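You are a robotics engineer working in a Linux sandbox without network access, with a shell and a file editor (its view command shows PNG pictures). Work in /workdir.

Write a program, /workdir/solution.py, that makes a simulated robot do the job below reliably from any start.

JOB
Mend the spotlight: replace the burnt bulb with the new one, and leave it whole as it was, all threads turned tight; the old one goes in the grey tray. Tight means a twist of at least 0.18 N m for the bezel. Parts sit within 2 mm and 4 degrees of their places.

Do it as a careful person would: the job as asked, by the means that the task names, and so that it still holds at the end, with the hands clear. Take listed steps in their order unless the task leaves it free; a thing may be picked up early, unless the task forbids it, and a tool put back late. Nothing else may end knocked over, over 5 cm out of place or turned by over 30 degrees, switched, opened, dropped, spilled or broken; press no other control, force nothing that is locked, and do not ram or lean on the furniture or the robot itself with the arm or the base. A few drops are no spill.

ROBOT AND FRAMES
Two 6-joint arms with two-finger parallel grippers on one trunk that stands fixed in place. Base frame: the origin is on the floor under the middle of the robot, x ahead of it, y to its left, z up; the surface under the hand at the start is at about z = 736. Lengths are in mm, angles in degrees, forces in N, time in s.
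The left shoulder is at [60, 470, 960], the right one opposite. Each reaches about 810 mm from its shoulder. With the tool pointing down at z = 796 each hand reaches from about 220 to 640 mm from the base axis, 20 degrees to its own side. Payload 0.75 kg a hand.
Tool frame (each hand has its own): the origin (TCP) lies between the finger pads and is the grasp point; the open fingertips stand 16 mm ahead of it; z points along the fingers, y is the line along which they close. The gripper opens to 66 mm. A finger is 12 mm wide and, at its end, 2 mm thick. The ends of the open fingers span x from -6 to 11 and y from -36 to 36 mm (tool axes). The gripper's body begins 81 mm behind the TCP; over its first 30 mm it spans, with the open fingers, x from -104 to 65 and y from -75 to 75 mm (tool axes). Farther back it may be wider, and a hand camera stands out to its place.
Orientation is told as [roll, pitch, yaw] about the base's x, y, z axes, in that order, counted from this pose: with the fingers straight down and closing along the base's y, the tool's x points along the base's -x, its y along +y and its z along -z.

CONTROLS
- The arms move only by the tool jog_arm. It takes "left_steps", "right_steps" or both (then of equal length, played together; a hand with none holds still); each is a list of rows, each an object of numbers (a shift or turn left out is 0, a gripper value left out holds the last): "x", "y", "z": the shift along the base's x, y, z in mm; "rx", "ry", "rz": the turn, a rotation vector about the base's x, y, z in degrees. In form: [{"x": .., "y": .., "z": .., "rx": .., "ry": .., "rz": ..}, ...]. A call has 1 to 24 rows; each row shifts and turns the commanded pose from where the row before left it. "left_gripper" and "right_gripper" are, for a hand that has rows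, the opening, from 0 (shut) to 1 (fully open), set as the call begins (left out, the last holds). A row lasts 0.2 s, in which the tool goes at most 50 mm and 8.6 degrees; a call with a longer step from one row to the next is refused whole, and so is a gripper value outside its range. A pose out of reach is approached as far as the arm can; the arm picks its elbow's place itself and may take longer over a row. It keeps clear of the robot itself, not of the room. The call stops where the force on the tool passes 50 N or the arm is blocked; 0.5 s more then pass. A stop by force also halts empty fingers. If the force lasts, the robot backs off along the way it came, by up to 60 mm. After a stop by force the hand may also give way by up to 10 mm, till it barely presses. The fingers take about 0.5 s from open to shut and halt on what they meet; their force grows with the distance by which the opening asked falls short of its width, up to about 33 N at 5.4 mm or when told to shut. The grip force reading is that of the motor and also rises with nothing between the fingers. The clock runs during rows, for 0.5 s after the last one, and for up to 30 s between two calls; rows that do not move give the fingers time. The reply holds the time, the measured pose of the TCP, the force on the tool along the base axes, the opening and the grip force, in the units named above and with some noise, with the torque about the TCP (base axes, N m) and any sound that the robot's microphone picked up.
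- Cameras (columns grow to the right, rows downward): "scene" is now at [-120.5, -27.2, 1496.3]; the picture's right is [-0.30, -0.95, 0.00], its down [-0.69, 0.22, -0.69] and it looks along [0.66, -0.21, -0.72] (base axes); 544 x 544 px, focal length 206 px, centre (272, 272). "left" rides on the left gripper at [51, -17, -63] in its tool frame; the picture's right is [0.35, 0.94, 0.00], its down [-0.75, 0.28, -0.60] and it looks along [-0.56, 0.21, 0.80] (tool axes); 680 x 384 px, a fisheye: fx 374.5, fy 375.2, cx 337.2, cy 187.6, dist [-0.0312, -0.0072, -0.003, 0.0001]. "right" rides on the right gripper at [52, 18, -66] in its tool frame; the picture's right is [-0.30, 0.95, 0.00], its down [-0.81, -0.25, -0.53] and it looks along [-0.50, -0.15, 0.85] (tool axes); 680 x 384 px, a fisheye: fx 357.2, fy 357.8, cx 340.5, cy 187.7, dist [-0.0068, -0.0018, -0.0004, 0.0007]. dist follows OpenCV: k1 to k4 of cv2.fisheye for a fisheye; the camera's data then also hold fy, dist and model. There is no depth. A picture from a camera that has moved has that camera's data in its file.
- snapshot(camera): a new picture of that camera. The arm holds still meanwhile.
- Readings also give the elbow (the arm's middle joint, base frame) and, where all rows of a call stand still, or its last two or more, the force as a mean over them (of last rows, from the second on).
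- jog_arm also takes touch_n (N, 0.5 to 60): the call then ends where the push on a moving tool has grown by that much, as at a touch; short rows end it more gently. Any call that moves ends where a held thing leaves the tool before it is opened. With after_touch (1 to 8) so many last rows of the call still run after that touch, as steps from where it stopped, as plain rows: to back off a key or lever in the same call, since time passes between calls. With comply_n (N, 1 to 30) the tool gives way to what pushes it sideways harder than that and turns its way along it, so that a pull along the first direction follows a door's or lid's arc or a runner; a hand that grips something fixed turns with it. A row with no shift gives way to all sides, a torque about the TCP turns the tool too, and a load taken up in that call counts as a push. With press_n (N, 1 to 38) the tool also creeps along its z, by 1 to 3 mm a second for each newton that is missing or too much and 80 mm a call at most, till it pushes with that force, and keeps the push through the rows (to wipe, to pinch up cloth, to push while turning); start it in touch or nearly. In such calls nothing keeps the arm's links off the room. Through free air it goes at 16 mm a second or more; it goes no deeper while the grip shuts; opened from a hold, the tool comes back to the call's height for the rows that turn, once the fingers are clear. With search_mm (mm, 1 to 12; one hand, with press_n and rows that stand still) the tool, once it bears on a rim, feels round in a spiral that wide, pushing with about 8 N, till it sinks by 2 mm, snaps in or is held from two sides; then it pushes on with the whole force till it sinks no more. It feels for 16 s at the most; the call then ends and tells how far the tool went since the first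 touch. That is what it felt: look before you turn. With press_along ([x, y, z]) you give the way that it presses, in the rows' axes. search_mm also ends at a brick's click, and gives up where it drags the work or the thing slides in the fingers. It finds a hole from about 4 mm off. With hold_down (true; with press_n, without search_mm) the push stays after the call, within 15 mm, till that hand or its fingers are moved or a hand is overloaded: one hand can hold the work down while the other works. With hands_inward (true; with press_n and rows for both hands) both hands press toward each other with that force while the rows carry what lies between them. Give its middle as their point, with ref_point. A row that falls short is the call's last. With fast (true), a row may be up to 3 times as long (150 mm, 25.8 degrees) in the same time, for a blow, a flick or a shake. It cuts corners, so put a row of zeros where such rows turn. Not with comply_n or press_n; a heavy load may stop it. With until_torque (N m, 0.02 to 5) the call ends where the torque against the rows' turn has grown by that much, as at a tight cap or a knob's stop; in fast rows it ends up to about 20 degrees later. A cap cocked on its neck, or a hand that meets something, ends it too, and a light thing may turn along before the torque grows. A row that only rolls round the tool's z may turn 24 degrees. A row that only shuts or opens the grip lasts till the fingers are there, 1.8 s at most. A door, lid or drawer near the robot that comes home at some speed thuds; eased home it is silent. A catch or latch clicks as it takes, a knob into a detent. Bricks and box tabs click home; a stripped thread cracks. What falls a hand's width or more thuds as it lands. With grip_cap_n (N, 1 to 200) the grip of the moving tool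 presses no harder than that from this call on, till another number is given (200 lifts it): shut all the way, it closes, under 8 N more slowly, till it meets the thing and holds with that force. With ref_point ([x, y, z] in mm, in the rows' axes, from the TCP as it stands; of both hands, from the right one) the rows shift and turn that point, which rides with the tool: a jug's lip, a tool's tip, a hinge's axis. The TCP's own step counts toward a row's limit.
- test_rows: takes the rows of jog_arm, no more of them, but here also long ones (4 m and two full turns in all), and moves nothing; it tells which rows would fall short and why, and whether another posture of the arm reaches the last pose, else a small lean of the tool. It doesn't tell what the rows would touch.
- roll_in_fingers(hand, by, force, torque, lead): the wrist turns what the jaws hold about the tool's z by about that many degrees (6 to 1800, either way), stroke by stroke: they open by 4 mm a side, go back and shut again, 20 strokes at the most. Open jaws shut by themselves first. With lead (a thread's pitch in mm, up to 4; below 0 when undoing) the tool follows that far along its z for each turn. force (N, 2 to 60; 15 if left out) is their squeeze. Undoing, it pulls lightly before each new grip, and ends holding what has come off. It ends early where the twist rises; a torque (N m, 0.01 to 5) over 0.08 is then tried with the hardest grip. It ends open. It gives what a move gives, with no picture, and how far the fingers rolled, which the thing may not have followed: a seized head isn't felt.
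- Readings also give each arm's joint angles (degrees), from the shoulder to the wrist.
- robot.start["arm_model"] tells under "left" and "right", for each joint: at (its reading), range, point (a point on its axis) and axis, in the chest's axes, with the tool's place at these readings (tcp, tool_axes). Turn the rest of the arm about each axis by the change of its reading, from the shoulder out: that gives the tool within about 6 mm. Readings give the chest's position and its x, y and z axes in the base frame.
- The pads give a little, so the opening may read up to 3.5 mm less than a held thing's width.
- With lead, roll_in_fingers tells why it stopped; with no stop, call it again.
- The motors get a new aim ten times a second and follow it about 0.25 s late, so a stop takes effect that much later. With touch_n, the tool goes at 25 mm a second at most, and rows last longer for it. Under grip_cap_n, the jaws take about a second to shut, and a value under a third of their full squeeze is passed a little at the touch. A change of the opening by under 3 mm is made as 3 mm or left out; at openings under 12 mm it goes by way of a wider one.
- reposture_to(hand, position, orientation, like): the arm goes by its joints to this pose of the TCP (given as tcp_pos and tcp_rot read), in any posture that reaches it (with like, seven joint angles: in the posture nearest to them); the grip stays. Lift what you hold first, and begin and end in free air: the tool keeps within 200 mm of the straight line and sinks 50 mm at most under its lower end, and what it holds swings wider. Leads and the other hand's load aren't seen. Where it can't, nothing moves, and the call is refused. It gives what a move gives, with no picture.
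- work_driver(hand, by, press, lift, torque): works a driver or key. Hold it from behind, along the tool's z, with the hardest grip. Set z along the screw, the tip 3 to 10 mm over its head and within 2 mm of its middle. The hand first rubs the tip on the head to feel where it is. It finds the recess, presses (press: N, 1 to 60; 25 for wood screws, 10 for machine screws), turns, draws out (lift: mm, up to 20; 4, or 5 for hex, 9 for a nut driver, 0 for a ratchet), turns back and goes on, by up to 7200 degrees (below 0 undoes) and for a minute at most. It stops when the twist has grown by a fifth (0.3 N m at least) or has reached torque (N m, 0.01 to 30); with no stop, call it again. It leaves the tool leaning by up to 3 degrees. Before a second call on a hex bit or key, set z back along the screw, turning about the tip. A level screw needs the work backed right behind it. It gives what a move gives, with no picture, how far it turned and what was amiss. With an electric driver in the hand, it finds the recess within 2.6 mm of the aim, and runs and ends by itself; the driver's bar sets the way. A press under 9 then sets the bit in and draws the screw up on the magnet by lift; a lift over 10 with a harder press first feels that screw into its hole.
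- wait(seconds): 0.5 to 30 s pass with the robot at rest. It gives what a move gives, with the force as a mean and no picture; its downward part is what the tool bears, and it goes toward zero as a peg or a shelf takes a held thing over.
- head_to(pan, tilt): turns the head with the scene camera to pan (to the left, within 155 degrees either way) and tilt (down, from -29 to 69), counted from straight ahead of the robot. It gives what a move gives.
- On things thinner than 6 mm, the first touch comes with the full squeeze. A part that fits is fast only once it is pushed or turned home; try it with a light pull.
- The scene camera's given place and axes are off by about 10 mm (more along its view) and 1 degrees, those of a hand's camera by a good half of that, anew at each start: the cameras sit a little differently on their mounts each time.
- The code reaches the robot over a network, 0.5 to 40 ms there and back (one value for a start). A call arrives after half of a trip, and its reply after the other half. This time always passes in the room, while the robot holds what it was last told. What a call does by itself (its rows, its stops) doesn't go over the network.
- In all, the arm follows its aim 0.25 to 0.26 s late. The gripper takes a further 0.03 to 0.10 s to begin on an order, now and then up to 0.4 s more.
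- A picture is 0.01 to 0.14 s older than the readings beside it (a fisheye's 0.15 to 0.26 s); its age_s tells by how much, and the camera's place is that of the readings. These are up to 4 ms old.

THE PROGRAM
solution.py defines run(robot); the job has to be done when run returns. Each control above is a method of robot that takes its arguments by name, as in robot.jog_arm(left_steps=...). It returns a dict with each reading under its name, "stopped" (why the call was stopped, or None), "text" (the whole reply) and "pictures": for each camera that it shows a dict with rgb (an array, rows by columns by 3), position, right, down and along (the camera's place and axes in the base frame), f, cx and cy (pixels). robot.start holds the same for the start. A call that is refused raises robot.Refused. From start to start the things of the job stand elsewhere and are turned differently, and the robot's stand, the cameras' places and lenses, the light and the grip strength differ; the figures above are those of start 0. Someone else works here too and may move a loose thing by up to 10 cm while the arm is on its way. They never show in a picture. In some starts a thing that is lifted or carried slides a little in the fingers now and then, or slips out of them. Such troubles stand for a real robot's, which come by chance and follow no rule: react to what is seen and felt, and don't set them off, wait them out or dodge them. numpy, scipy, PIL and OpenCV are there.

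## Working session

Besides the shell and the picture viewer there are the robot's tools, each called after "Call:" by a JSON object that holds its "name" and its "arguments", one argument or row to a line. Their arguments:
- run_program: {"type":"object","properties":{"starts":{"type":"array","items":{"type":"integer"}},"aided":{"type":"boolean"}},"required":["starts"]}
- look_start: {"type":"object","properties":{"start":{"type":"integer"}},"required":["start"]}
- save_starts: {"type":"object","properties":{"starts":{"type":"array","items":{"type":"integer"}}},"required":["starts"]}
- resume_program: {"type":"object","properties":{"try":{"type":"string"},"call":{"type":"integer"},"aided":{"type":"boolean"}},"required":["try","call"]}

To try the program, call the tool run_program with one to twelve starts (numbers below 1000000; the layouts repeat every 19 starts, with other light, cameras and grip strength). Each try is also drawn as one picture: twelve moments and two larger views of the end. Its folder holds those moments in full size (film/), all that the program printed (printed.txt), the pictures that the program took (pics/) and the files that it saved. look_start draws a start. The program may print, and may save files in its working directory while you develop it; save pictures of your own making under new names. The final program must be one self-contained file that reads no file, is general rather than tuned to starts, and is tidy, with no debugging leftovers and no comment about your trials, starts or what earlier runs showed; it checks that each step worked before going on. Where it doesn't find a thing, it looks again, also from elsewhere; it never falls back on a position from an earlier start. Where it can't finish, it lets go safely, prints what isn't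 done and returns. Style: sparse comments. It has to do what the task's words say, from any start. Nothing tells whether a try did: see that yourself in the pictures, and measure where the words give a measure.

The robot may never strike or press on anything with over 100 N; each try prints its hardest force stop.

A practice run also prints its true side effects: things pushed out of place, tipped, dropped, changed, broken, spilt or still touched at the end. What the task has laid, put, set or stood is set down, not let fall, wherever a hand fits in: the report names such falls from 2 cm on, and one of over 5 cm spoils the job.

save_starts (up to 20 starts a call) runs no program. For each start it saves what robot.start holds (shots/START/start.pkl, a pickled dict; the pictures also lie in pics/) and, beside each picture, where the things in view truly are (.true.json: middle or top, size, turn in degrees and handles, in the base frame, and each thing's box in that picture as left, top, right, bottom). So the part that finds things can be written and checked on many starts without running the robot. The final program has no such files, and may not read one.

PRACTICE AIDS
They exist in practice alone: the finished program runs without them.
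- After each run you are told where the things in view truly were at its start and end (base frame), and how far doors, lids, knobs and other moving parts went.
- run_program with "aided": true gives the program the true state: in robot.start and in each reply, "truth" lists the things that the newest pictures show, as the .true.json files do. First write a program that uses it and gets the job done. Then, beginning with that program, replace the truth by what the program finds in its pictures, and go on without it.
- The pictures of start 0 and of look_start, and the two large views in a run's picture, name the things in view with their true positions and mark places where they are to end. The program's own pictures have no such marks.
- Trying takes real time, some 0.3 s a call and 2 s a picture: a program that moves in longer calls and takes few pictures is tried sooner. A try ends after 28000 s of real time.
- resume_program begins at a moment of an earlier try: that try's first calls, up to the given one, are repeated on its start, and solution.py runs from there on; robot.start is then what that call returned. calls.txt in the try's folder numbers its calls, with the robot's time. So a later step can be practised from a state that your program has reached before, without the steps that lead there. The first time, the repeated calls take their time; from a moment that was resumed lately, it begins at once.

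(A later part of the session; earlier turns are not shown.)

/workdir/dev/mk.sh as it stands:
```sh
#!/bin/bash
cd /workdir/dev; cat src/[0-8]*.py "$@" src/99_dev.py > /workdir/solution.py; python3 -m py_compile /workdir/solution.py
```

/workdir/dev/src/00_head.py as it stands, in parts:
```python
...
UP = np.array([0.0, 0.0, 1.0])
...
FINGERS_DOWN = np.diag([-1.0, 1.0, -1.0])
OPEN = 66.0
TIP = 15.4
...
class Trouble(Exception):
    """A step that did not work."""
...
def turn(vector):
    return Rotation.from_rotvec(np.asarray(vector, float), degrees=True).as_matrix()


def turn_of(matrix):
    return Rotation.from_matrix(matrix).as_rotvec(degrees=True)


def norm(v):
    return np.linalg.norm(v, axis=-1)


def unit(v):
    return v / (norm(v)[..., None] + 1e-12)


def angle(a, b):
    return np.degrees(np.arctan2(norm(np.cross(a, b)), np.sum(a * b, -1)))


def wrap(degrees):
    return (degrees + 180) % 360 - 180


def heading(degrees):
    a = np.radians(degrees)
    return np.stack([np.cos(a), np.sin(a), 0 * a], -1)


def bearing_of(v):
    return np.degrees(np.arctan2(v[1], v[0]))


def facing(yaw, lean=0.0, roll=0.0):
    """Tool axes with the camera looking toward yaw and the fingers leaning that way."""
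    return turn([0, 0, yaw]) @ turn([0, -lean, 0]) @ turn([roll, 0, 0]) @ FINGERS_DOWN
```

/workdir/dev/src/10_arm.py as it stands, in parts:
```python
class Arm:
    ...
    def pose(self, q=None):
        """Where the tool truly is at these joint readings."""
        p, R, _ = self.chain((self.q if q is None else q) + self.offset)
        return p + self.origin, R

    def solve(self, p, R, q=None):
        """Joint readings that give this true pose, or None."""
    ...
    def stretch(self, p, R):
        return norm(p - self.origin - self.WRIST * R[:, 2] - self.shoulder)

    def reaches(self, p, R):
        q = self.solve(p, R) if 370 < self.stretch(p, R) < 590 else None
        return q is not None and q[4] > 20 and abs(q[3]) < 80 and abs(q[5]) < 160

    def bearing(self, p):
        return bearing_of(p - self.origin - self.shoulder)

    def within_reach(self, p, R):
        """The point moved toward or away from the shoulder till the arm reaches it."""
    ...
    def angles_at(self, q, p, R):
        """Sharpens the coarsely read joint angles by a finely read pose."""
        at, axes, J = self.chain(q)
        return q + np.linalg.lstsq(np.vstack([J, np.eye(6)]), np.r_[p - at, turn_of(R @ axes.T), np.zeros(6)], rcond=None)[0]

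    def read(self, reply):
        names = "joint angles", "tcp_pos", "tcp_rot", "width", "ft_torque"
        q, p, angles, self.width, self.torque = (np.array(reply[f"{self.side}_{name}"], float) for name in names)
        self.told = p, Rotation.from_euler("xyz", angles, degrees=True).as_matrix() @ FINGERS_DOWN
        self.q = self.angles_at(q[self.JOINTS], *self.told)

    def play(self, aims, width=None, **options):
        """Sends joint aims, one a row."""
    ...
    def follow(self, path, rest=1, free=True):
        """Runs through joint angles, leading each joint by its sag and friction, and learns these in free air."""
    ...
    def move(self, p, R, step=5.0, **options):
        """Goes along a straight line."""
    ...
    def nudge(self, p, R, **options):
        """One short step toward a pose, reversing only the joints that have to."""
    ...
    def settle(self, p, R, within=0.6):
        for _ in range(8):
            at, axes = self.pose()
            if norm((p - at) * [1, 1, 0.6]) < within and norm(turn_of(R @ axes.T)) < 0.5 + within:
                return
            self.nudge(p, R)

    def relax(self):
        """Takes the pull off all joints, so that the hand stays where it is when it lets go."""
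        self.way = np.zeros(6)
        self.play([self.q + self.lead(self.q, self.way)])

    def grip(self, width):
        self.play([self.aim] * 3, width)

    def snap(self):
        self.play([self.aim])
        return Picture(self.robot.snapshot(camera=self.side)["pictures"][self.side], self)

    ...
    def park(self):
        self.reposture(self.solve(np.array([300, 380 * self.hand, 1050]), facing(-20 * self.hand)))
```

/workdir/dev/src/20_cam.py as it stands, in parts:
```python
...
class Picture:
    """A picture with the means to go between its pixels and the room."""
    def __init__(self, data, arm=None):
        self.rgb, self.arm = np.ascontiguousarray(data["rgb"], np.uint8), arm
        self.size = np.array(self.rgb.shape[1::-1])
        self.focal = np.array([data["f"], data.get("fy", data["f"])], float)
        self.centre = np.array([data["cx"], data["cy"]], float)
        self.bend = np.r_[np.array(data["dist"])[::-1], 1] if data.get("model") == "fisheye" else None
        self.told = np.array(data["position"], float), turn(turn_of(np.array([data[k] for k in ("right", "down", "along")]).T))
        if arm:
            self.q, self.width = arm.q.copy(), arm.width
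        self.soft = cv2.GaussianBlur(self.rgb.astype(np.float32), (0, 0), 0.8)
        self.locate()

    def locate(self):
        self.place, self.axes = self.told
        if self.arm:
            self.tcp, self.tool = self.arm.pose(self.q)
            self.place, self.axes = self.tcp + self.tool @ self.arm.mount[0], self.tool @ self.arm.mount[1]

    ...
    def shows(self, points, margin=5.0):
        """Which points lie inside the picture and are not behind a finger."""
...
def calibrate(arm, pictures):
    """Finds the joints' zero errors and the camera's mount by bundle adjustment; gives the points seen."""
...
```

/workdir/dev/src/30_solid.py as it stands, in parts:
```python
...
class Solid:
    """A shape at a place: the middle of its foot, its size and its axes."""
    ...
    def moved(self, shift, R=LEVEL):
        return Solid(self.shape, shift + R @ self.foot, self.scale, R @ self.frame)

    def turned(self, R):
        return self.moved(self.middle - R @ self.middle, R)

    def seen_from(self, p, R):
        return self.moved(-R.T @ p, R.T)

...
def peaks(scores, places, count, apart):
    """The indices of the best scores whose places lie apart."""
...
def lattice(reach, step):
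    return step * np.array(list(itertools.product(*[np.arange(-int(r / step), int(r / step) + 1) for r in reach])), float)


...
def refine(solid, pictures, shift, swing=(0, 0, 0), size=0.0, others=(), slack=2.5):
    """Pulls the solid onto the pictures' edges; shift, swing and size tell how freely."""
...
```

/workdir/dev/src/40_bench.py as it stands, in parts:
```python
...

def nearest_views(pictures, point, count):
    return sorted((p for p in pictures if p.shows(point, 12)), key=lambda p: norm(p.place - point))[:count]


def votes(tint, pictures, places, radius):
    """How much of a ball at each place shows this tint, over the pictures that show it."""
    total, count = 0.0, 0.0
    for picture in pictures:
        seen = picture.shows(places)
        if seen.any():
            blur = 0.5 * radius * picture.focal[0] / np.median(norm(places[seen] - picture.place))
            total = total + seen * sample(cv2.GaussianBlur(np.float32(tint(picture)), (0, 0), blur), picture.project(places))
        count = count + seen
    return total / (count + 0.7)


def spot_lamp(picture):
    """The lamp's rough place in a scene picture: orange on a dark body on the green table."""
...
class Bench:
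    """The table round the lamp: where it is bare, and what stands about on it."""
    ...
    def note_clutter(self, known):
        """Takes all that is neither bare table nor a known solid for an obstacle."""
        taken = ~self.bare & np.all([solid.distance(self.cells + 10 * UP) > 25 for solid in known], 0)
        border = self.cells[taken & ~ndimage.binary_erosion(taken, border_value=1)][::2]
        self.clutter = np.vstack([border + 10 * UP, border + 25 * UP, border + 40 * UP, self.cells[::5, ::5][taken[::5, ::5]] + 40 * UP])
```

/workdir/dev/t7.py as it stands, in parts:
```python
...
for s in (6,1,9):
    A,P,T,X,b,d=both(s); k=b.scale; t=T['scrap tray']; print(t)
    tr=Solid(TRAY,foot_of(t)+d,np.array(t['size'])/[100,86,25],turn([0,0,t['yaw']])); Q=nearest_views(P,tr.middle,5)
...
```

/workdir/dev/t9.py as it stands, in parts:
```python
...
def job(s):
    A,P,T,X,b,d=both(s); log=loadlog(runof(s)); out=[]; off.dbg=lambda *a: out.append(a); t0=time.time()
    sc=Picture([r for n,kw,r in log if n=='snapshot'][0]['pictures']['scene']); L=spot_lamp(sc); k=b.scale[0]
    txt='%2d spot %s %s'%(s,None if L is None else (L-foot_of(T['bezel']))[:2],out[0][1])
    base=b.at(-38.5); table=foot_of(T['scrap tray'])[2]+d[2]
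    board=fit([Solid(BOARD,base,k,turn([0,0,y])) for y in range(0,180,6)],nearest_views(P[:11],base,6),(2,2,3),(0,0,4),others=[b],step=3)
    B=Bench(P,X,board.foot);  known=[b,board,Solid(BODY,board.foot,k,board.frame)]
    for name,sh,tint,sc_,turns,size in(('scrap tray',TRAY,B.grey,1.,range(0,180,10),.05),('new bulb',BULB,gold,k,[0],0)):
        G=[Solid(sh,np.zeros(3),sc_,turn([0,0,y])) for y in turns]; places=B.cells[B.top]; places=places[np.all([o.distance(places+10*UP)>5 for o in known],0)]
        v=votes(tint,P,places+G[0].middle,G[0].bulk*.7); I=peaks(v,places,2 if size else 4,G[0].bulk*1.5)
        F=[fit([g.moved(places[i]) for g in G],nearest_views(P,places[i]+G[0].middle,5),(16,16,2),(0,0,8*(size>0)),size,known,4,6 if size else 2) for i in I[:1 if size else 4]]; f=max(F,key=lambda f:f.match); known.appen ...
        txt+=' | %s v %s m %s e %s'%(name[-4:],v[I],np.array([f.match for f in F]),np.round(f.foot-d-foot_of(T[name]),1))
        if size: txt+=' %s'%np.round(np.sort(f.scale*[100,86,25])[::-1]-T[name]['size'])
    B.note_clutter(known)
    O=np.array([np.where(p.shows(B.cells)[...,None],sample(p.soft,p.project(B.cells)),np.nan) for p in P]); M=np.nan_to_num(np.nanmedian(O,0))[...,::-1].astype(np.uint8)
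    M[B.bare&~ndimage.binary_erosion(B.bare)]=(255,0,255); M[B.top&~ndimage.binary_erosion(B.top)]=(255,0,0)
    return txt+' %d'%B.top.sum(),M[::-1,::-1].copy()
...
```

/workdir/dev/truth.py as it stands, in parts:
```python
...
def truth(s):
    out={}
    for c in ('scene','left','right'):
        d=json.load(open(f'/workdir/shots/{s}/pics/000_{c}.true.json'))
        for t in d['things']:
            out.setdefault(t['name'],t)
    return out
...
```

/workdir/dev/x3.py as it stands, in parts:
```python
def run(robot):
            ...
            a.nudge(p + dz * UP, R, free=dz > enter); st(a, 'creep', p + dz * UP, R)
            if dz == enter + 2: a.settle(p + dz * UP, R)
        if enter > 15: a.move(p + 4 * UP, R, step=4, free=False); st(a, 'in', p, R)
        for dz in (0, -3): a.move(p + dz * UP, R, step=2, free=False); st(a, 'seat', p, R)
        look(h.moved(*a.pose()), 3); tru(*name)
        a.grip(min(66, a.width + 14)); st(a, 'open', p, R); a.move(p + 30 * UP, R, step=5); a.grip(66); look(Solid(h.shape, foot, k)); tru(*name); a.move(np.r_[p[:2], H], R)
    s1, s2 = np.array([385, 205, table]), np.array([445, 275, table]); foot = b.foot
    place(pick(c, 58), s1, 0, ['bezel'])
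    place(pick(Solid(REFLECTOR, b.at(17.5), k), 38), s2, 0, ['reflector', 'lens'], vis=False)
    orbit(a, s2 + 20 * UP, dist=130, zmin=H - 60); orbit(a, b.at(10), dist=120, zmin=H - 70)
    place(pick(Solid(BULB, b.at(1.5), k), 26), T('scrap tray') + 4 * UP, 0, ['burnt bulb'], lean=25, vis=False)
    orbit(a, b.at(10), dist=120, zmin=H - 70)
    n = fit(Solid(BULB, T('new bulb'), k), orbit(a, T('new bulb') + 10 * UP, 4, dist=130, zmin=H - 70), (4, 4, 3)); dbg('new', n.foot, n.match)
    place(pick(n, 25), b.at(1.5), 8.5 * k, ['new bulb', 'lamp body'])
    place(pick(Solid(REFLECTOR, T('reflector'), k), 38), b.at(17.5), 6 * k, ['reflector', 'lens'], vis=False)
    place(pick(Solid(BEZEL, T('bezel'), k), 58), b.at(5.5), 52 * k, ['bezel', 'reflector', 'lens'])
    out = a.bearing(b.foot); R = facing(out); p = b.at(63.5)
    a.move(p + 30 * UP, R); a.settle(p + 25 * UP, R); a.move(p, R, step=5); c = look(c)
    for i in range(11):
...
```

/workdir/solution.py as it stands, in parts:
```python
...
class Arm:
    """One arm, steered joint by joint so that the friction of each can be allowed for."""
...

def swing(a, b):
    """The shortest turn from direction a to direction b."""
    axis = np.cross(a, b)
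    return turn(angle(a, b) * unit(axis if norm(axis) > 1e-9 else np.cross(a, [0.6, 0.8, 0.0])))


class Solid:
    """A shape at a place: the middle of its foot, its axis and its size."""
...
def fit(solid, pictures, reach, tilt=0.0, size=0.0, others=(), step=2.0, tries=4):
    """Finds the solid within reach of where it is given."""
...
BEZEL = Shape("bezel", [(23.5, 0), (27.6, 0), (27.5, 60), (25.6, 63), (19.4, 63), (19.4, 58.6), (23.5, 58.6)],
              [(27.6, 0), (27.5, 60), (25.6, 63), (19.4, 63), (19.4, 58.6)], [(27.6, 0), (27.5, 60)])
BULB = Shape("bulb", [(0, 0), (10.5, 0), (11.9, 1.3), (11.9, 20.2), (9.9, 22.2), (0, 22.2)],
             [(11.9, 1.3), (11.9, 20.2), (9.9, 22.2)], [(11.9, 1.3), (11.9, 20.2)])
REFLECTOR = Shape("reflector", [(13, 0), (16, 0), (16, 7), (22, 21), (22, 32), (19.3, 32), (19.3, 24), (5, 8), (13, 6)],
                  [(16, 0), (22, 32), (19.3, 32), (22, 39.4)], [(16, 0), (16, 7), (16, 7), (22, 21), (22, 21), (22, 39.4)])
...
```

View /workdir/dev/m.png

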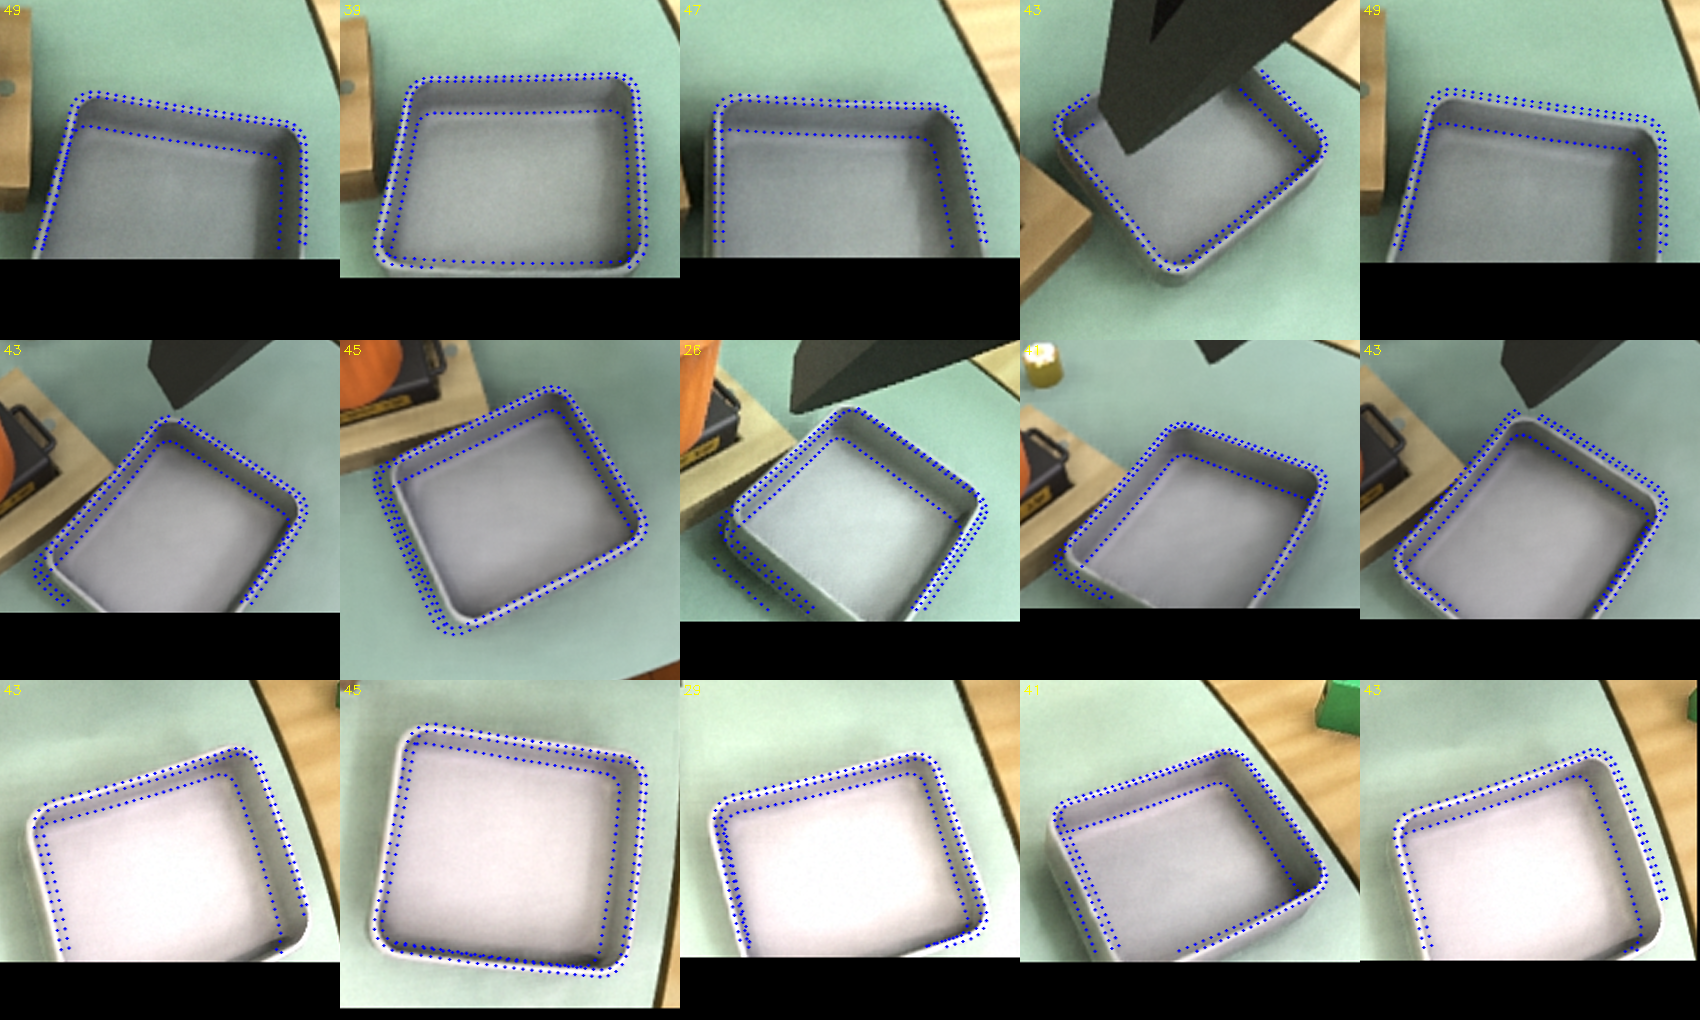

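```bash
cd /workdir/dev; python3 - <<'E'
s=open('src/40_bench.py').read()
a=s.index("def nearest_views"); b=s.index("def votes")
s=s[:a]+'''def best_views(pictures, solid, count=5):
    skin = solid.skin()[::7]
    worth = {p: p.shows(skin).mean() ** 3 / norm(p.place - solid.middle) for p in pictures if p.shows(skin).mean() > 0.4}
    return sorted(worth, key=worth.get, reverse=True)[:count]


'''+s[b:]
s=s.replace("""        self.clutter = np.vstack([border + 10 * UP, border + 25 * UP, border + 40 * UP, self.cells[::5, ::5][taken[::5, ::5]] + 40 * UP])
""","""        tops = self.cells[::5, ::5] + np.where(taken[::5, ::5, None], 40, -5) * UP
        side = unit(np.cross(self.normal, UP))
        leaflet = self.back + lattice((450, 220, 0), 12) @ [side, np.cross(side, self.normal), self.normal]
        self.clutter = np.vstack([border + 10 * UP, border + 25 * UP, border + 40 * UP, *tops, leaflet[leaflet[:, 2] > self.height]])
""")
open('src/40_bench.py','w').write(s)
s=open('src/00_head.py').read()
s=s.replace('''def wrap(''','''def swing(a, b):
    """The shortest turn from direction a to direction b."""
    axis = np.cross(a, b)
    return turn(angle(a, b) * unit(axis if norm(axis) > 1e-9 else np.cross(a, [0.6, 0.8, 0.0])))


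def wrap(''')
open('src/00_head.py','w').write(s)
s=open('src/20_cam.py').read()
s=s.replace("""            self.q, self.width = arm.q.copy(), arm.width
""","""            tool = self.told[1] @ arm.given_mount[1].T
            self.q, self.width = arm.angles_at(arm.q, self.told[0] - tool @ arm.given_mount[0], tool), arm.width
""")
open('src/20_cam.py','w').write(s)
E
cat > src/50_job.py <<'E'


GAZE = np.array([-0.5, 0.0, 0.866])
# Views round the lamp: the aim's offset in x and y, the tool's yaw, lean and roll, and the distance.
SURVEY = [(-40, 130, 20, -5, 0, 260), (20, 20, -10, 30, 10, 330), (40, 0, -55, 25, -10, 330), (0, 0, -65, 5, 10, 230),
          (-60, -80, -60, 10, -8, 260), (20, -30, -30, 25, -12, 310), (20, 0, 15, 20, -10, 290), (0, 0, 10, 0, -15, 220),
          (-70, 0, -10, -15, -10, 230), (30, 40, -20, 10, 12, 250), (0, 0, -35, 15, 0, 240)]
PACE = np.array([1.8, 1.8, 2.5, 6, 6, 7])
SHOULDER = 37.9
STROKE = 170.0
TIGHT = 0.65


class Thing:
    """A thing of the job. A part is pinched at a level, so deep in the fingers, and enters its seat so far."""

    def __init__(self, name, solid, tint, sure, pinch=0.0, depth=0.0, seat=0.0, entry=0.0):
        self.name, self.solid, self.tint, self.sure = name, solid, tint, sure
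        self.pinch, self.depth, self.seat, self.entry = pinch, depth, seat, entry * solid.scale[2]
        self.opening = min(OPEN, 2 * solid.radius + 14)

    def standing(self, foot):
        return Solid(self.solid.shape, foot, self.solid.scale)

    def in_hand(self, lean):
        """The part in tool axes when the fingers lean so against its axis."""
        solid = self.standing(np.zeros(3)).turned(facing(0, lean).T)
        return solid.moved([3.3, 0, TIP - self.depth] - solid.at(self.pinch))


def hand_gap(arm, local, width):
    """How far the hand keeps from these points, given in tool axes."""
    x, y, back = local[:, 0], np.abs(local[:, 1]), TIP - local[:, 2]
    out = y - width / 2
    fingers = np.max([-back, back - 100, np.abs(x - 3.3) - 5 - 0.21 * back, -out, 0.92 * (out - 1.6 - 0.43 * back)], 0)
    body = np.max([TIP + 81 - back, x - 65, -104 - x, y - 75], 0)
    return np.min([fingers, body, norm(local - arm.mount[0]) - 22])


def joint_path(corners):
    return [q for a, b in zip(corners, corners[1:]) for q in np.linspace(a, b, 2 + int(np.max(np.abs(b - a) / PACE)))[1:]]


def viewpoint(arm, target, R, distance):
    return target - R @ (distance * GAZE + arm.mount[0] * [1, 0, 1])


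class Job:
    def __init__(self, robot):
        self.robot = robot
        self.arms = [Arm(robot, "left"), Arm(robot, "right")]
        self.arm = self.part = self.held = self.bench = None
        self.things, self.fixed = [], []

    # Getting to know the table

    def rough_lamp(self):
        for pan in (0, 20, -20):
            self.robot.head_to(pan=pan, tilt=50)
            self.robot.wait(seconds=0.5)
            place = spot_lamp(Picture(self.robot.snapshot(camera="scene")["pictures"]["scene"]))
            if place is not None:
                return place
        raise Trouble("the lamp was not found")

    def survey(self, arm, lamp):
        """Calibrates the arm on views round the lamp; gives the pictures, the points seen and the bezel."""
        pictures = []
        for farther in (0, 40):
            for dx, dy, yaw, lean, roll, distance in SURVEY:
                R = facing(arm.hand * yaw, lean, arm.hand * roll)
                p = viewpoint(arm, lamp + [dx, arm.hand * dy, 70], R, distance + farther)
                q = arm.solve(arm.within_reach(np.r_[p[:2], max(p[2], lamp[2] + 170)], R), R)
                if q is not None:
                    arm.follow(joint_path([arm.q, q]), rest=2)
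                    pictures.append(arm.snap())
            arm.park()
            try:
                points = calibrate(arm, pictures)
            except Trouble as trouble:
                print(trouble)
                continue
            guess = Solid(BEZEL, lamp + SHOULDER * UP, 1.0)
            shifts = lattice((90, 90, 0), 5)
            guess = guess.moved(shifts[votes(orange, pictures, guess.middle + shifts, 45).argmax()])
            bezel = fit([Solid(BEZEL, guess.foot, k) for k in (0.94, 1, 1.06)], best_views(pictures, guess), (16, 16, 20), size=0.03, step=4)
            bezel = refine(bezel, pictures, (3, 3, 3), size=0.03)
            dbg("bezel", arm.side, bezel.foot, bezel.scale, bezel.match)
            if bezel.match > 0.6:
                return pictures, points, bezel
        raise Trouble(f"the {arm.side} hand's camera did not make out the lamp")

    def explore(self):
        for arm in self.arms:
            arm.park()
            arm.grip(OPEN)
        lamp = self.rough_lamp()
        self.arms.sort(key=lambda arm: norm(arm.shoulder - lamp))
        pictures, points, bezel = self.survey(self.arms[0], lamp)
        more_pictures, more_points, again = self.survey(self.arms[1], bezel.at(-SHOULDER))
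        self.arms[1].origin = bezel.middle - again.middle
        for picture in more_pictures:
            picture.locate()
        pictures, points = pictures + more_pictures, np.vstack([points, more_points + self.arms[1].origin])
        self.arms.sort(key=lambda arm: arm.stretch(bezel.foot, FINGERS_DOWN))
        self.arm = self.arms[0]

        size = np.mean([bezel.scale, again.scale])
        boards = [Solid(BOARD, bezel.at(-SHOULDER), size, turn([0, 0, yaw])) for yaw in range(0, 180, 6)]
        board = fit(boards, best_views(pictures, boards[0], 8), (2, 2, 3), (0, 0, 4), others=[bezel], step=3)
        if board.match < 0.5:
            raise Trouble("the lamp's board was not made out")
        self.fixed = [board, Solid(BODY, board.foot, size, board.frame)]
        self.neck = Solid(NECK, np.r_[bezel.foot[:2], board.at(SHOULDER)[2]], size)
        self.bench = Bench(pictures, points, board.foot)

        self.bezel = Thing("bezel", Solid(BEZEL, bezel.foot, size), orange, 0.5, pinch=50, depth=10, seat=5.5, entry=56)
        self.reflector = Thing("reflector", Solid(REFLECTOR, self.neck.at(17.4), size), busy, 0.35, pinch=30, depth=8, seat=17.4, entry=7)
        self.old = Thing("burnt bulb", Solid(BULB, self.neck.at(1.5), size), dark, 0.35, pinch=17.5, depth=5, seat=1.5, entry=8)
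        self.new = Thing("new bulb", self.old.solid, gold, 0.45, pinch=17.5, depth=5, seat=1.5, entry=8)
        self.tray = Thing("scrap tray", Solid(TRAY, board.foot, 1.0), self.bench.grey, 0.4)
        self.things = [self.bezel, self.reflector, self.old]
        frame(self)
        for thing in (self.tray, self.new):
            self.seek(thing, list(pictures))
            self.things.append(thing)
        self.bench.note_clutter(self.solids())

    # Looking

    def on_lamp(self, solid):
        return norm((solid.middle - self.neck.foot)[:2]) < 12

    def solids(self, without=None):
        if self.part:
            self.part.solid = self.held.moved(*self.arm.pose())
        return self.fixed + [self.neck] + [thing.solid for thing in self.things if thing is not without]

    def look(self, point, aside=0.0, distance=200.0):
        arm, points = self.arm, self.obstacles()
        for farther, lean in itertools.product(range(0, 200, 20), (0, 10, -10, 20, -20, 30)):
            R = facing(arm.bearing(point) + aside, lean)
            wanted = viewpoint(arm, point, R, distance + farther)
            p = arm.within_reach(wanted, R)
            if norm(p - wanted) <= farther / 2 and arm.reaches(p, R) and self.gap(p, R, points) > 20:
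                self.travel(p, R)
                break
        return arm.snap()

    def confirm(self, thing, pictures, tilt=0.0):
        """Whether the pictures show the thing about where it is thought to be; notes its place."""
        found = fit([thing.solid], best_views(pictures, thing.solid), (6, 6, 2), (tilt, tilt, 3), others=self.solids(thing), tries=3)
        seen("confirm", thing, found)
        if found.match > thing.sure:
            thing.solid = found
        return found.match > thing.sure

    def search(self, thing, pictures):
        """Whether the pictures show the thing anywhere on the table; notes its place."""
        others, model, boxy = self.solids(thing), thing.standing(np.zeros(3)), thing is self.tray
        places = self.bench.cells[self.bench.top]
        places = places[np.all([solid.distance(places + 10 * UP) > 5 for solid in others], 0)]
        fits = []
        for index in peaks(votes(thing.tint, pictures, places + model.middle, 0.7 * model.bulk), places, 2 if boxy else 7, 1.5 * model.bulk):
            guesses = [model.moved(places[index], turn([0, 0, yaw])) for yaw in range(0, 180 if boxy else 1, 10)]
            fits.append(fit(guesses, best_views(pictures, guesses[0]), (16, 16, 2), (0, 0, 8), others=others, step=4, tries=3))
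        found = max(fits, key=lambda solid: solid.match)
        if boxy:
            guesses = [Solid(TRAY, found.foot, 1 + change, found.frame) for change in lattice((0.11, 0.11, 0), 0.035)]
            found = fit(guesses, best_views(pictures, found), (6, 6, 1), (0, 0, 3), 0.03, others)
        seen("search", thing, found)
        if found.match > thing.sure + 0.05:
            thing.solid = found
        return found.match > thing.sure + 0.05

    def seek(self, thing, pictures):
        """Searches the pictures for the thing, and takes more from all round till it shows."""
        rounds = [(arm, side) for arm in ([self.arm] if self.part else self.arms) for side in (0, 1, -1)]
        while not self.search(thing, pictures):
            if not rounds:
                raise Trouble(f"the {thing.name} was not found")
            arm, side = rounds.pop(0)
            self.use(arm)
            for dx, aside in ((-90, -40), (30, -20), (30, 30), (-90, 40)):
                pictures.append(self.look(self.fixed[0].foot + [dx, 140 * side, 0], aside, 260))

    def find(self, thing):
        pictures = []
        for aside, distance in ((0, 200), (45, 270), (-45, 270)):
            pictures.append(self.look(thing.solid.middle, aside, distance))
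            if self.confirm(thing, pictures[-1:]):
                return pictures[-1]
        self.seek(thing, pictures)
        return pictures[-1]

    def review(self):
        """Checks where all loose things are, as someone may have moved one."""
        pictures = []
        for thing in self.things:
            if not self.on_lamp(thing.solid) and not (pictures and self.confirm(thing, pictures)):
                pictures.append(self.find(thing))

    def sight_lamp(self):
        pictures = [self.look(self.neck.at(15), aside, 130) for aside in (-40, 40)]
        others = [solid for solid in self.solids() if solid is not self.neck]
        found = fit([self.neck], pictures, (3, 3, 1), others=others, step=1.5)
        dbg("neck", found.foot - self.neck.foot, found.match, "true", lamp_error(found))
        if found.match > 0.3:
            self.neck = found
        for thing in self.things:
            if self.on_lamp(thing.solid):
                self.confirm(thing, pictures)

    # Moving

    def obstacles(self):
        skins = [solid.skin() for solid in self.solids(self.part)]
        return np.vstack([self.bench.clutter, *skins])

    def gap(self, p, R, points):
        local = (points - p) @ R
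        return min(hand_gap(self.arm, local, self.arm.width), self.held.distance(local).min() if self.part else np.inf)

    def travel(self, p, R):
        """Goes up, over and down, high enough to clear everything."""
        arm, points = self.arm, self.obstacles()
        ends = [arm.pose(), (p, R)]
        room = [self.gap(*end, points) - 1 for end in ends]

        def clear(at, axes):
            return self.gap(at, axes, points) > min(18, *(gap + 0.3 * norm(at - end[0]) for gap, end in zip(room, ends)))

        for height in max(ends[0][0][2], p[2]) + np.arange(0, 200, 15):
            corners = [arm.q, *(arm.solve(arm.within_reach(np.r_[at[:2], height], axes), axes) for at, axes in ends), arm.solve(p, R)]
            if all(q is not None for q in corners) and all(clear(*arm.pose(q)) for q in joint_path(corners)):
                return arm.follow(joint_path(corners))
        raise Trouble(f"there is no clear way for the {arm.side} hand")

    def withdraw(self):
        self.travel(np.array([330, 330 * self.arm.hand, 1000]), facing(-20 * self.arm.hand))
        self.arm.park()

    def use(self, arm):
        if arm is not self.arm:
            self.withdraw()
            self.arm = arm

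    # Carrying

    def stance(self, arm, part, held, solid):
        """The cost and tool axes of the best way to have the part, held so, at the place of the solid."""
        at_lamp = self.on_lamp(solid)
        points = np.vstack([self.bench.clutter] + [s.skin() for s in self.solids(part) if s in self.fixed or not (at_lamp and self.on_lamp(s))])
        points, rise, options = points[norm(points - solid.foot) < 320], (at_lamp * part.entry + 25) * UP, []
        for aside in range(-105, 106, 15):
            R = turn([0, 0, arm.bearing(solid.foot) + aside]) @ swing(FINGERS_DOWN @ held.axis, UP) @ FINGERS_DOWN
            p = solid.middle - R @ held.middle
            if all(370 < arm.stretch(at, R) < 590 for at in (p, p + rise)):
                gap = hand_gap(arm, (points - p) @ R, part.opening)
                if gap > 2:
                    options.append((abs(aside) / 15 + max(0, 12 - gap) ** 2 / 3, p, R))
        for cost, p, R in sorted(options, key=lambda option: option[0]):
            if arm.reaches(p, R) and arm.reaches(p + rise, R):
                return cost, R
        return np.inf, None

    def plan(self, part, goals):
        """The best arm, hold, tool axes and goal for moving the part to one of the goals."""
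        best = np.inf, None
        for arm, lean in itertools.product(self.arms, (8, 0, 15, -8, 22, -15, 29, 36)):
            held = part.in_hand(lean)
            cost = abs(lean - 6) / 4 + 2 * (arm is not self.arm)
            if cost < best[0]:
                taking, R = self.stance(arm, part, held, part.solid)
                for rank, goal in enumerate(goals):
                    if cost + taking + rank < best[0]:
                        total = cost + taking + rank + self.stance(arm, part, held, goal)[0]
                        if total < best[0]:
                            best = total, (arm, held, R, goal)
        dbg("plan", part.name, best[0], best[1] and (best[1][0].side, round(180 - best[1][1].tilt), round(bearing_of(-best[1][2][:, 0])), best[1][3].foot))
        return best[1]

    def free_spots(self, part):
        cells = self.bench.cells.reshape(-1, 3)
        room = np.min([self.bench.margin.ravel()] + [solid.distance(cells + 10 * UP) for solid in self.solids(part)], 0) - part.solid.radius
        awkward = np.maximum(np.abs(norm((cells - self.arms[0].shoulder)[:, :2]) - 490) - 60, 0)
        scores = np.minimum(room, 45) - 0.08 * norm(cells - self.neck.foot) - 0.15 * awkward
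        return [part.standing(cells[index]) for index in peaks(np.where(room > 12, scores, -np.inf), cells, 5, 45)]

    def tray_spots(self, part):
        return [part.standing(np.r_[self.tray.solid.foot[:2], self.bench.height + 4])]

    def seat_of(self, part):
        return [part.standing(self.neck.at(part.seat))]

    def pick(self, part, held, R):
        arm = self.arm
        grasp = lambda: part.solid.middle - R @ held.middle
        rise = (part.solid.height - part.pinch * part.solid.scale[2] + part.depth + 8) * UP
        self.travel(grasp() + rise + 12 * UP, R)
        if not self.confirm(part, [arm.snap()]):
            raise Trouble(f"the {part.name} is not where it was")
        arm.grip(part.opening)
        arm.settle(grasp() + rise, R, 1.0)
        arm.move(grasp(), R)
        arm.settle(grasp(), R, 0.9)
        arm.relax()
        arm.grip(0)
        st(arm, "shut", grasp(), R)
        if abs(arm.width + 1.2 - 2 * part.solid.radius) > 3.5:
            self.release(part)
            raise Trouble(f"the fingers missed the {part.name}")
        held = part.solid.seen_from(*arm.pose())
        part.solid = held.moved([0, -held.at(part.pinch)[1], 0]).moved(*arm.pose())
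        self.confirm(part, [arm.snap()])
        self.part, self.held = part, part.solid.seen_from(*arm.pose())
        arm.move(arm.pose()[0] + (self.on_lamp(part.solid) * part.entry + 18) * UP, R, 4)

    def check_hold(self):
        """Looks at the part in the fingers; gives whether it has slid."""
        picture, others = self.arm.snap(), self.solids(self.part)
        was = self.held.moved(picture.tcp, picture.tool)
        same = refine(was, [picture], (0.05, 0.05, 0.02), others=others)
        pinch = was.at(self.part.pinch)
        guesses = [was.moved(pinch - R @ pinch, R) for R in turn(np.outer(range(-24, 25, 8), picture.tool[:, 1]))]
        found = fit(guesses, [picture], (6, 6, 9), (4, 4, 4), others=others, step=3)
        seen("hold same", self.part, same)
        seen("hold free", self.part, found)
        slid = found.match > max(same.match + 0.1, self.part.sure)
        self.held = (found if slid else same).seen_from(picture.tcp, picture.tool)
        return slid

    def place(self, goal):
        arm, part = self.arm, self.part
        entry = self.on_lamp(goal) * part.entry
        for _ in range(4):
            R = self.stance(arm, part, self.held, goal)[1]
            if R is None:
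                raise Trouble(f"the {part.name} cannot be put down as it is held")
            self.travel(goal.foot - R @ self.held.foot + (entry + 20) * UP, R)
            if not self.check_hold():
                break
        p = goal.foot - R @ self.held.foot
        arm.move(p + (entry + 8) * UP, R, 4)
        if entry:
            for above in (5, 3):
                arm.nudge(p + (entry + above) * UP, R)
            arm.settle(p + (entry + 2) * UP, R)
            st(arm, "entry", p + entry * UP, R)
        if entry > 20:
            arm.move(p + 7 * UP, R, 3, free=False)
            arm.nudge(p + 5 * UP, R, free=False)
            st(arm, "deep", p, R)
        arm.move(p - 3 * UP, R, 2, free=False)
        st(arm, "seat", p, R)
        for radius in (1.2, 2.2, 3.2) if entry else ():
            if arm.pose()[0][2] < p[2] + 1.5:
                break
            for around in range(0, 360, 60):
                arm.move(np.r_[p[:2], arm.pose()[0][2] - 5] + radius * heading(around), R, free=False)
                st(arm, "wiggle", p, R)
                if arm.pose()[0][2] < p[2] + 1.5:
                    break
        self.release(part)

    def release(self, part):
        arm = self.arm
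        self.solids()
        self.part = None
        arm.relax()
        arm.grip(part.opening)
        p, R = arm.pose()
        arm.move(p + (part.solid.height - part.pinch * part.solid.scale[2] + part.depth + 18) * UP, R)
        arm.grip(OPEN)

    def bring(self, part, goals):
        for _ in range(3):
            self.review()
            plan = self.plan(part, goals(part))
            if plan is None:
                raise Trouble(f"the {part.name} is out of reach")
            arm, held, R, goal = plan
            self.use(arm)
            if self.on_lamp(goal):
                self.sight_lamp()
                goal = goals(part)[0]
            try:
                self.pick(part, held, R)
            except Trouble as trouble:
                if self.part:
                    raise
                print(trouble)
                continue
            self.place(goal)
            part.solid = goal
            if self.confirm(part, [arm.snap(), self.look(goal.middle, 50, 140), self.look(goal.middle, -50, 140)], 3):
                part.solid = part.standing(part.solid.foot)
                return
        raise Trouble(f"the {part.name} did not get to its place")

    # Screwing

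    def take_bezel(self, roll):
        """Sets the open fingers round the bezel's top, rolled so, and shuts them; gives the bezel's height."""
        arm, bezel = self.arm, self.bezel
        grasp = lambda R: bezel.solid.at(51) - 7 * R[:, 2]
        leans = [facing(arm.bearing(self.neck.foot), lean) for lean in range(12)]
        R = next((R for R in leans if arm.stretch(self.neck.at(64), R) < 590), leans[-1]) @ turn([0, 0, -roll])
        if norm(arm.pose()[0] - grasp(R)) > 10:
            self.travel(grasp(R) + 35 * UP, R)
            self.confirm(bezel, [arm.snap()])
            arm.settle(grasp(R) + 27 * UP, R, 0.9)
        arm.move(grasp(R), R)
        if not self.confirm(bezel, [arm.snap()]):
            raise Trouble("the bezel is not on the lamp")
        arm.settle(grasp(R), R, 0.9)
        arm.relax()
        arm.grip(0)
        return bezel.solid.foot[2]

    def twist(self, by, step, **options):
        """Turns the wrist alone, anticlockwise from above."""
        arm = self.arm
        parts = np.linspace(0, by, 1 + int(np.ceil(abs(by) / step)))[1:]
        arm.play([arm.aim + [0, 0, 0, 0, 0, arm.hand * part] for part in parts], **options)

    def unscrew(self):
        heights = []
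        while len(heights) < 16:
            heights.append(self.take_bezel(-STROKE / 2))
            self.twist(STROKE, 7.5)
            st(self.arm, "undone")
            self.arm.relax()
            self.arm.grip(OPEN)
            if len(heights) > 2 and heights[-1] - heights[-3] < 0.9 and heights[-1] > self.neck.at(3.5)[2]:
                break
        else:
            raise Trouble("the bezel does not come loose")
        self.release(self.bezel)
        self.confirm(self.bezel, [self.arm.snap()])
        shift = self.bezel.solid.foot - self.neck.at(self.bezel.seat)
        dbg("heights", np.array(heights) - self.neck.foot[2], shift)
        self.neck = self.neck.moved(shift)
        for thing in (self.reflector, self.old):
            thing.solid = thing.solid.moved(shift)

    def tighten_stroke(self):
        """One clockwise stroke; gives whether the bezel came tight."""
        arm, start = self.arm, self.arm.q[5]
        while abs(arm.q[5] - start) < STROKE - 10:
            try:
                self.twist(-min(48, STROKE - abs(arm.q[5] - start)), 2, until_torque=0.45)
                dbg("run", abs(arm.q[5] - start), arm.torque[2])
                if abs(arm.torque[2]) < 0.3:
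                    continue
            except Stopped as e:
                dbg("stop", abs(arm.q[5] - start), arm.torque[2], e)
                arm.relax()
            for _ in range(12):
                self.twist(-1.2, 2)
                dbg("step", abs(arm.q[5] - start), arm.torque[2])
                if abs(arm.torque[2]) > TIGHT:
                    return True
        return False

    def screw(self):
        self.use(self.arms[0])
        arm = self.arm
        for _ in range(14):
            self.take_bezel(STROKE / 2)
            p, R = arm.pose()
            arm.move(p - 2.5 * UP, R, free=False)
            tight = self.tighten_stroke()
            arm.relax()
            arm.grip(OPEN)
            if tight:
                self.release(self.bezel)
                self.confirm(self.bezel, [arm.snap(), self.look(self.bezel.solid.middle, 30, 160)], 3)
                dbg("END bezel level", self.bezel.solid.foot - self.neck.foot, self.bezel.solid.tilt)
                return
        raise Trouble("the bezel does not come tight")


def run(robot):
    job = Job(robot)
    job.explore()
    job.unscrew()
    job.bring(job.bezel, job.free_spots)
    job.bring(job.reflector, job.free_spots)
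    job.bring(job.old, job.tray_spots)
    job.bring(job.new, job.seat_of)
    job.bring(job.reflector, job.seat_of)
    job.bring(job.bezel, job.seat_of)
    job.screw()
    job.review()
    job.withdraw()
E
cat > src/99_dev.py <<'E'


import pickle, traceback, time, builtins
np.set_printoptions(precision=1, suppress=True, linewidth=200)
OUT = []
class Tap:
    def __init__(s, robot):
        s._r = robot; s.start = robot.start; s.Refused = robot.Refused; s.log = []; s.truth = {}; s.shift = np.zeros(3); s.job = None; s.fits = []; s.events = []
        s.note('start', {}, robot.start)
    def note(s, name, kw, rep):
        for t in rep.get('truth') or []: s.truth[t['name']] = {**t, 'call': len(s.log)}
        s.log.append((name, kw, {**rep, 'pictures': {c: {k: v for k, v in p.items() if k != 'rgb'} for c, p in rep['pictures'].items()}}))
        ex = [l for l in rep['text'].split('\n') if not l.startswith(('left_', 'right_', 't:', 'chest', 'head', 'taken')) and 'joints allow' not in l and 'mean' not in l]
        if ex: OUT.append('  [%d %s] %s' % (len(s.log) - 1, name, ex))
    def __getattr__(s, name):
        f = getattr(s._r, name)
        def g(**kw):
            rep = f(**kw); s.note(name, kw, rep); return rep
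        return g
TAP = None
def dbg(*a):
    OUT.append(' '.join(['#%d' % (len(TAP.log) - 1)] + [str(round(float(x), 2) if isinstance(x, (float, np.floating)) else x) for x in a]))
def print(*a):
    dbg('PRINT', *a); builtins.print('#%d' % (len(TAP.log) - 1), *a)
def true_middle(t, solid):
    extra = {BULB: 1.4}.get(solid.shape, 0) * solid.scale[2]
    return np.array(t['centre']) + TAP.shift - extra * solid.axis
def frame(job):
    TAP.job = job
    if 'bezel' in TAP.truth: TAP.shift = job.bezel.solid.middle - TAP.truth['bezel']['centre']
def lamp_error(s):
    t = TAP.truth.get('lamp body'); return t and (s.foot - t['centre'] - TAP.shift)[:2]
def seen(tag, thing, f):
    t = TAP.truth.get({'tray': 'scrap tray'}.get(thing.name, thing.name)); TAP.fits.append((len(TAP.log) - 1, tag, thing.name, f.foot, f.scale, f.frame, f.match))
    dbg(tag, thing.name, f.foot, 'd', f.foot - thing.solid.foot, 'tilt %.1f m %.2f' % (f.tilt, f.match), *(('err', f.middle - true_middle(t, f), 'tt', t['tilt'], '' if t['call'] == len(TAP.log) - 1 else 'old') if t else ()))
def st(a, tag, p=None, R=None):
    at, ax = a.pose()
    dbg(tag, at if p is None else at - p, '' if R is None else turn_of(ax @ R.T), 'w', a.width, 'F', a.force, 'Tz', a.torque[2])
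_run = run
def run(robot):
    global TAP
    TAP = Tap(robot); t0 = time.process_time(); t1 = time.time()
    try: _run(TAP)
    except Exception: OUT.append(traceback.format_exc()); builtins.print(traceback.format_exc()[-500:])
    finally:
        builtins.print('cpu', round(time.process_time() - t0), 'real', round(time.time() - t1), [l for l in OUT if 'END' in l])
        open('dbg.txt', 'w').write('\n'.join(OUT) + '\n'); pickle.dump(TAP.log, open('log.pkl', 'wb'))
        if TAP.job: pickle.dump(dict(arms={a.side: (a.offset, a.mount, a.origin) for a in TAP.job.arms}, fits=TAP.fits, shift=TAP.shift, fixed=[(s.foot, s.scale, s.frame) for s in TAP.job.fixed + [TAP.job.neck]]), open('state.pkl', 'wb'))
E
./mk.sh
```

```text
(no output)
```

Call:
{"name": "run_program", "arguments": {
  "starts": [0,13],
  "aided": true
}}

```text
start 0: the program ran to its end; ended at 156 s after 90 calls; force stops 0; side effects: sl bezel is still touched; picture: runs/018_start0/film.png
truly, at the start (base frame, mm): new bulb middle [372.0, 52.0, 750.0], turned -159.0 degrees; reflector middle [479.0, 91.0, 813.0], turned -76.0 degrees; lens middle [479.0, 91.0, 834.0], turned -76.0 degrees; bezel middle [479.0, 91.0, 811.0], turned -76.0 degrees; grey tray top [508.0, -63.0, 740.0], turned -92.0 degrees; lamp body middle [479.0, 91.0, 766.0], turned -76.0 degrees; red plug middle [332.0, 324.0, 743.0], turned -76.0 degrees; black plug middle [292.0, 319.0, 743.0], turned -76.0 degrees; white plug middle [368.0, 345.0, 743.0], turned -76.0 degrees; yellow plug middle [406.0, 361.0, 743.0], turned -76.0 degrees; blue plug middle [447.0, 359.0, 743.0], turned -76.0 degrees; lamp leaflet middle [642.0, 138.0, 860.0], turned -80.0 degrees; terminal block middle [415.0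, -238.0, 754.0], turned -76.0 degrees; scrap tray middle [508.0, -63.0, 748.0], turned -92.0 degrees; terminal block middle [440.0, -277.0, 754.0], turned -58.0 degrees; terminal block middle [539.0, -192.0, 754.0], turned -98.0 degrees
truly, at the end (base frame, mm): new bulb middle [372.0, 52.0, 750.0], turned -159.0 degrees; reflector middle [480.0, 91.0, 814.0], turned -76.0 degrees; lens middle [480.0, 91.0, 834.0], turned -76.0 degrees; bezel middle [480.0, 91.0, 812.0], turned 93.0 degrees; grey tray top [508.0, -63.0, 740.0], turned -92.0 degrees; lamp body middle [480.0, 91.0, 766.0], turned -76.0 degrees; lamp leaflet middle [642.0, 138.0, 860.0], turned -80.0 degrees; scrap tray middle [508.0, -63.0, 748.0], turned -92.0 degrees; blue plug middle [447.0, 359.0, 743.0], turned -76.0 degrees; red plug middle [332.0, 324.0, 743.0], turned -76.0 degrees; white plug middle [368.0, 345.0, 743.0], turned -76.0 degrees; yellow plug middle [406.0, 361.0, 743.0], turned -76.0 degrees; terminal block middle [539.0, -192.0, 754.0], turned -98.0 degrees; black plug middle [292.0, 319.0, 743.0], turned -76.0 degrees; terminal block middle [411.0, -342.0, 754.0], turned -54.0 degrees; terminal block middle [410.0, -424.0, 754.0], turned -38.0 degrees
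e "solution.py", line 1251, in run
    job.unscrew()
    ~~~~~~~~~~~^^
  File "solution.py", line 1196, in unscrew
    st(self.arm, "undone")
    ~~^^^^^^^^^^^^^^^^^^^^
  File "solution.py", line 1298, in st
    dbg(tag, at if p is None else at - p, '' if R is None else turn_of(ax @ R.T), 'w', a.width, 'F', a.force, 'Tz', a.torque[2])
                                                                                                     ^^^^^^^
AttributeError: 'Arm' object has no attribute 'force'

cpu 21 real 124 []

start 13: the program ran to its end; ended at 169 s after 98 calls; force stops 0; side effects: sl bezel is still touched; picture: runs/018_start13/film.png
truly, at the start (base frame, mm): new bulb middle [492.0, 75.0, 743.0], turned 101.0 degrees; reflector middle [478.0, -47.0, 799.0], turned -81.0 degrees; lens middle [478.0, -47.0, 817.0], turned -81.0 degrees; bezel middle [478.0, -47.0, 797.0], turned -81.0 degrees; grey tray top [461.0, -172.0, 736.0], turned -64.0 degrees; scrap tray middle [461.0, -172.0, 745.0], turned -64.0 degrees; terminal block middle [489.0, -343.0, 748.0], turned -119.0 degrees; terminal block middle [388.0, -369.0, 748.0], turned -81.0 degrees; terminal block middle [462.0, -406.0, 748.0], turned -87.0 degrees; terminal block middle [395.0, -416.0, 748.0], turned -81.0 degrees; lamp body middle [478.0, -47.0, 758.0], turned -81.0 degrees; terminal block middle [509.0, -437.0, 748.0], turned -62.0 degrees; terminal block middle [430.0, -472.0, 748.0], turned -86.0 degrees; black plug middle [311.0, 196.0, 739.0], turned -81.0 degrees; red plug middle [351.0, 197.0, 739.0], turned -81.0 degrees; terminal block middle [620.0, -427.0, 748.0], turned -119.0 degrees
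truly, at the end (base frame, mm): new bulb middle [492.0, 75.0, 743.0], turned 101.0 degrees; reflector middle [477.0, -47.0, 802.0], turned -81.0 degrees; lens middle [476.0, -47.0, 819.0], turned -81.0 degrees; bezel middle [477.0, -47.0, 801.0], turned 90.0 degrees; grey tray top [461.0, -172.0, 736.0], turned -64.0 degrees; lamp body middle [478.0, -47.0, 760.0], turned -81.0 degrees; scrap tray middle [461.0, -172.0, 745.0], turned -64.0 degrees; lamp leaflet middle [683.0, 3.0, 863.0], turned -84.0 degrees; blue plug middle [468.0, 223.0, 739.0], turned -81.0 degrees; red plug middle [351.0, 197.0, 739.0], turned -81.0 degrees; white plug middle [388.0, 215.0, 739.0], turned -81.0 degrees; yellow plug middle [427.0, 229.0, 739.0], turned -81.0 degrees; black plug middle [311.0, 196.0, 739.0], turned -81.0 degrees; terminal block middle [388.0, -369.0, 748.0], turned -81.0 degrees; terminal block middle [462.0, -406.0, 748.0], turned -87.0 degrees; terminal block middle [395.0, -416.0, 748.0], turned -81.0 degrees
e "solution.py", line 1251, in run
    job.unscrew()
    ~~~~~~~~~~~^^
  File "solution.py", line 1196, in unscrew
    st(self.arm, "undone")
    ~~^^^^^^^^^^^^^^^^^^^^
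  File "solution.py", line 1298, in st
    dbg(tag, at if p is None else at - p, '' if R is None else turn_of(ax @ R.T), 'w', a.width, 'F', a.force, 'Tz', a.torque[2])
                                                                                                     ^^^^^^^
AttributeError: 'Arm' object has no attribute 'force'

cpu 23 real 131 []
```

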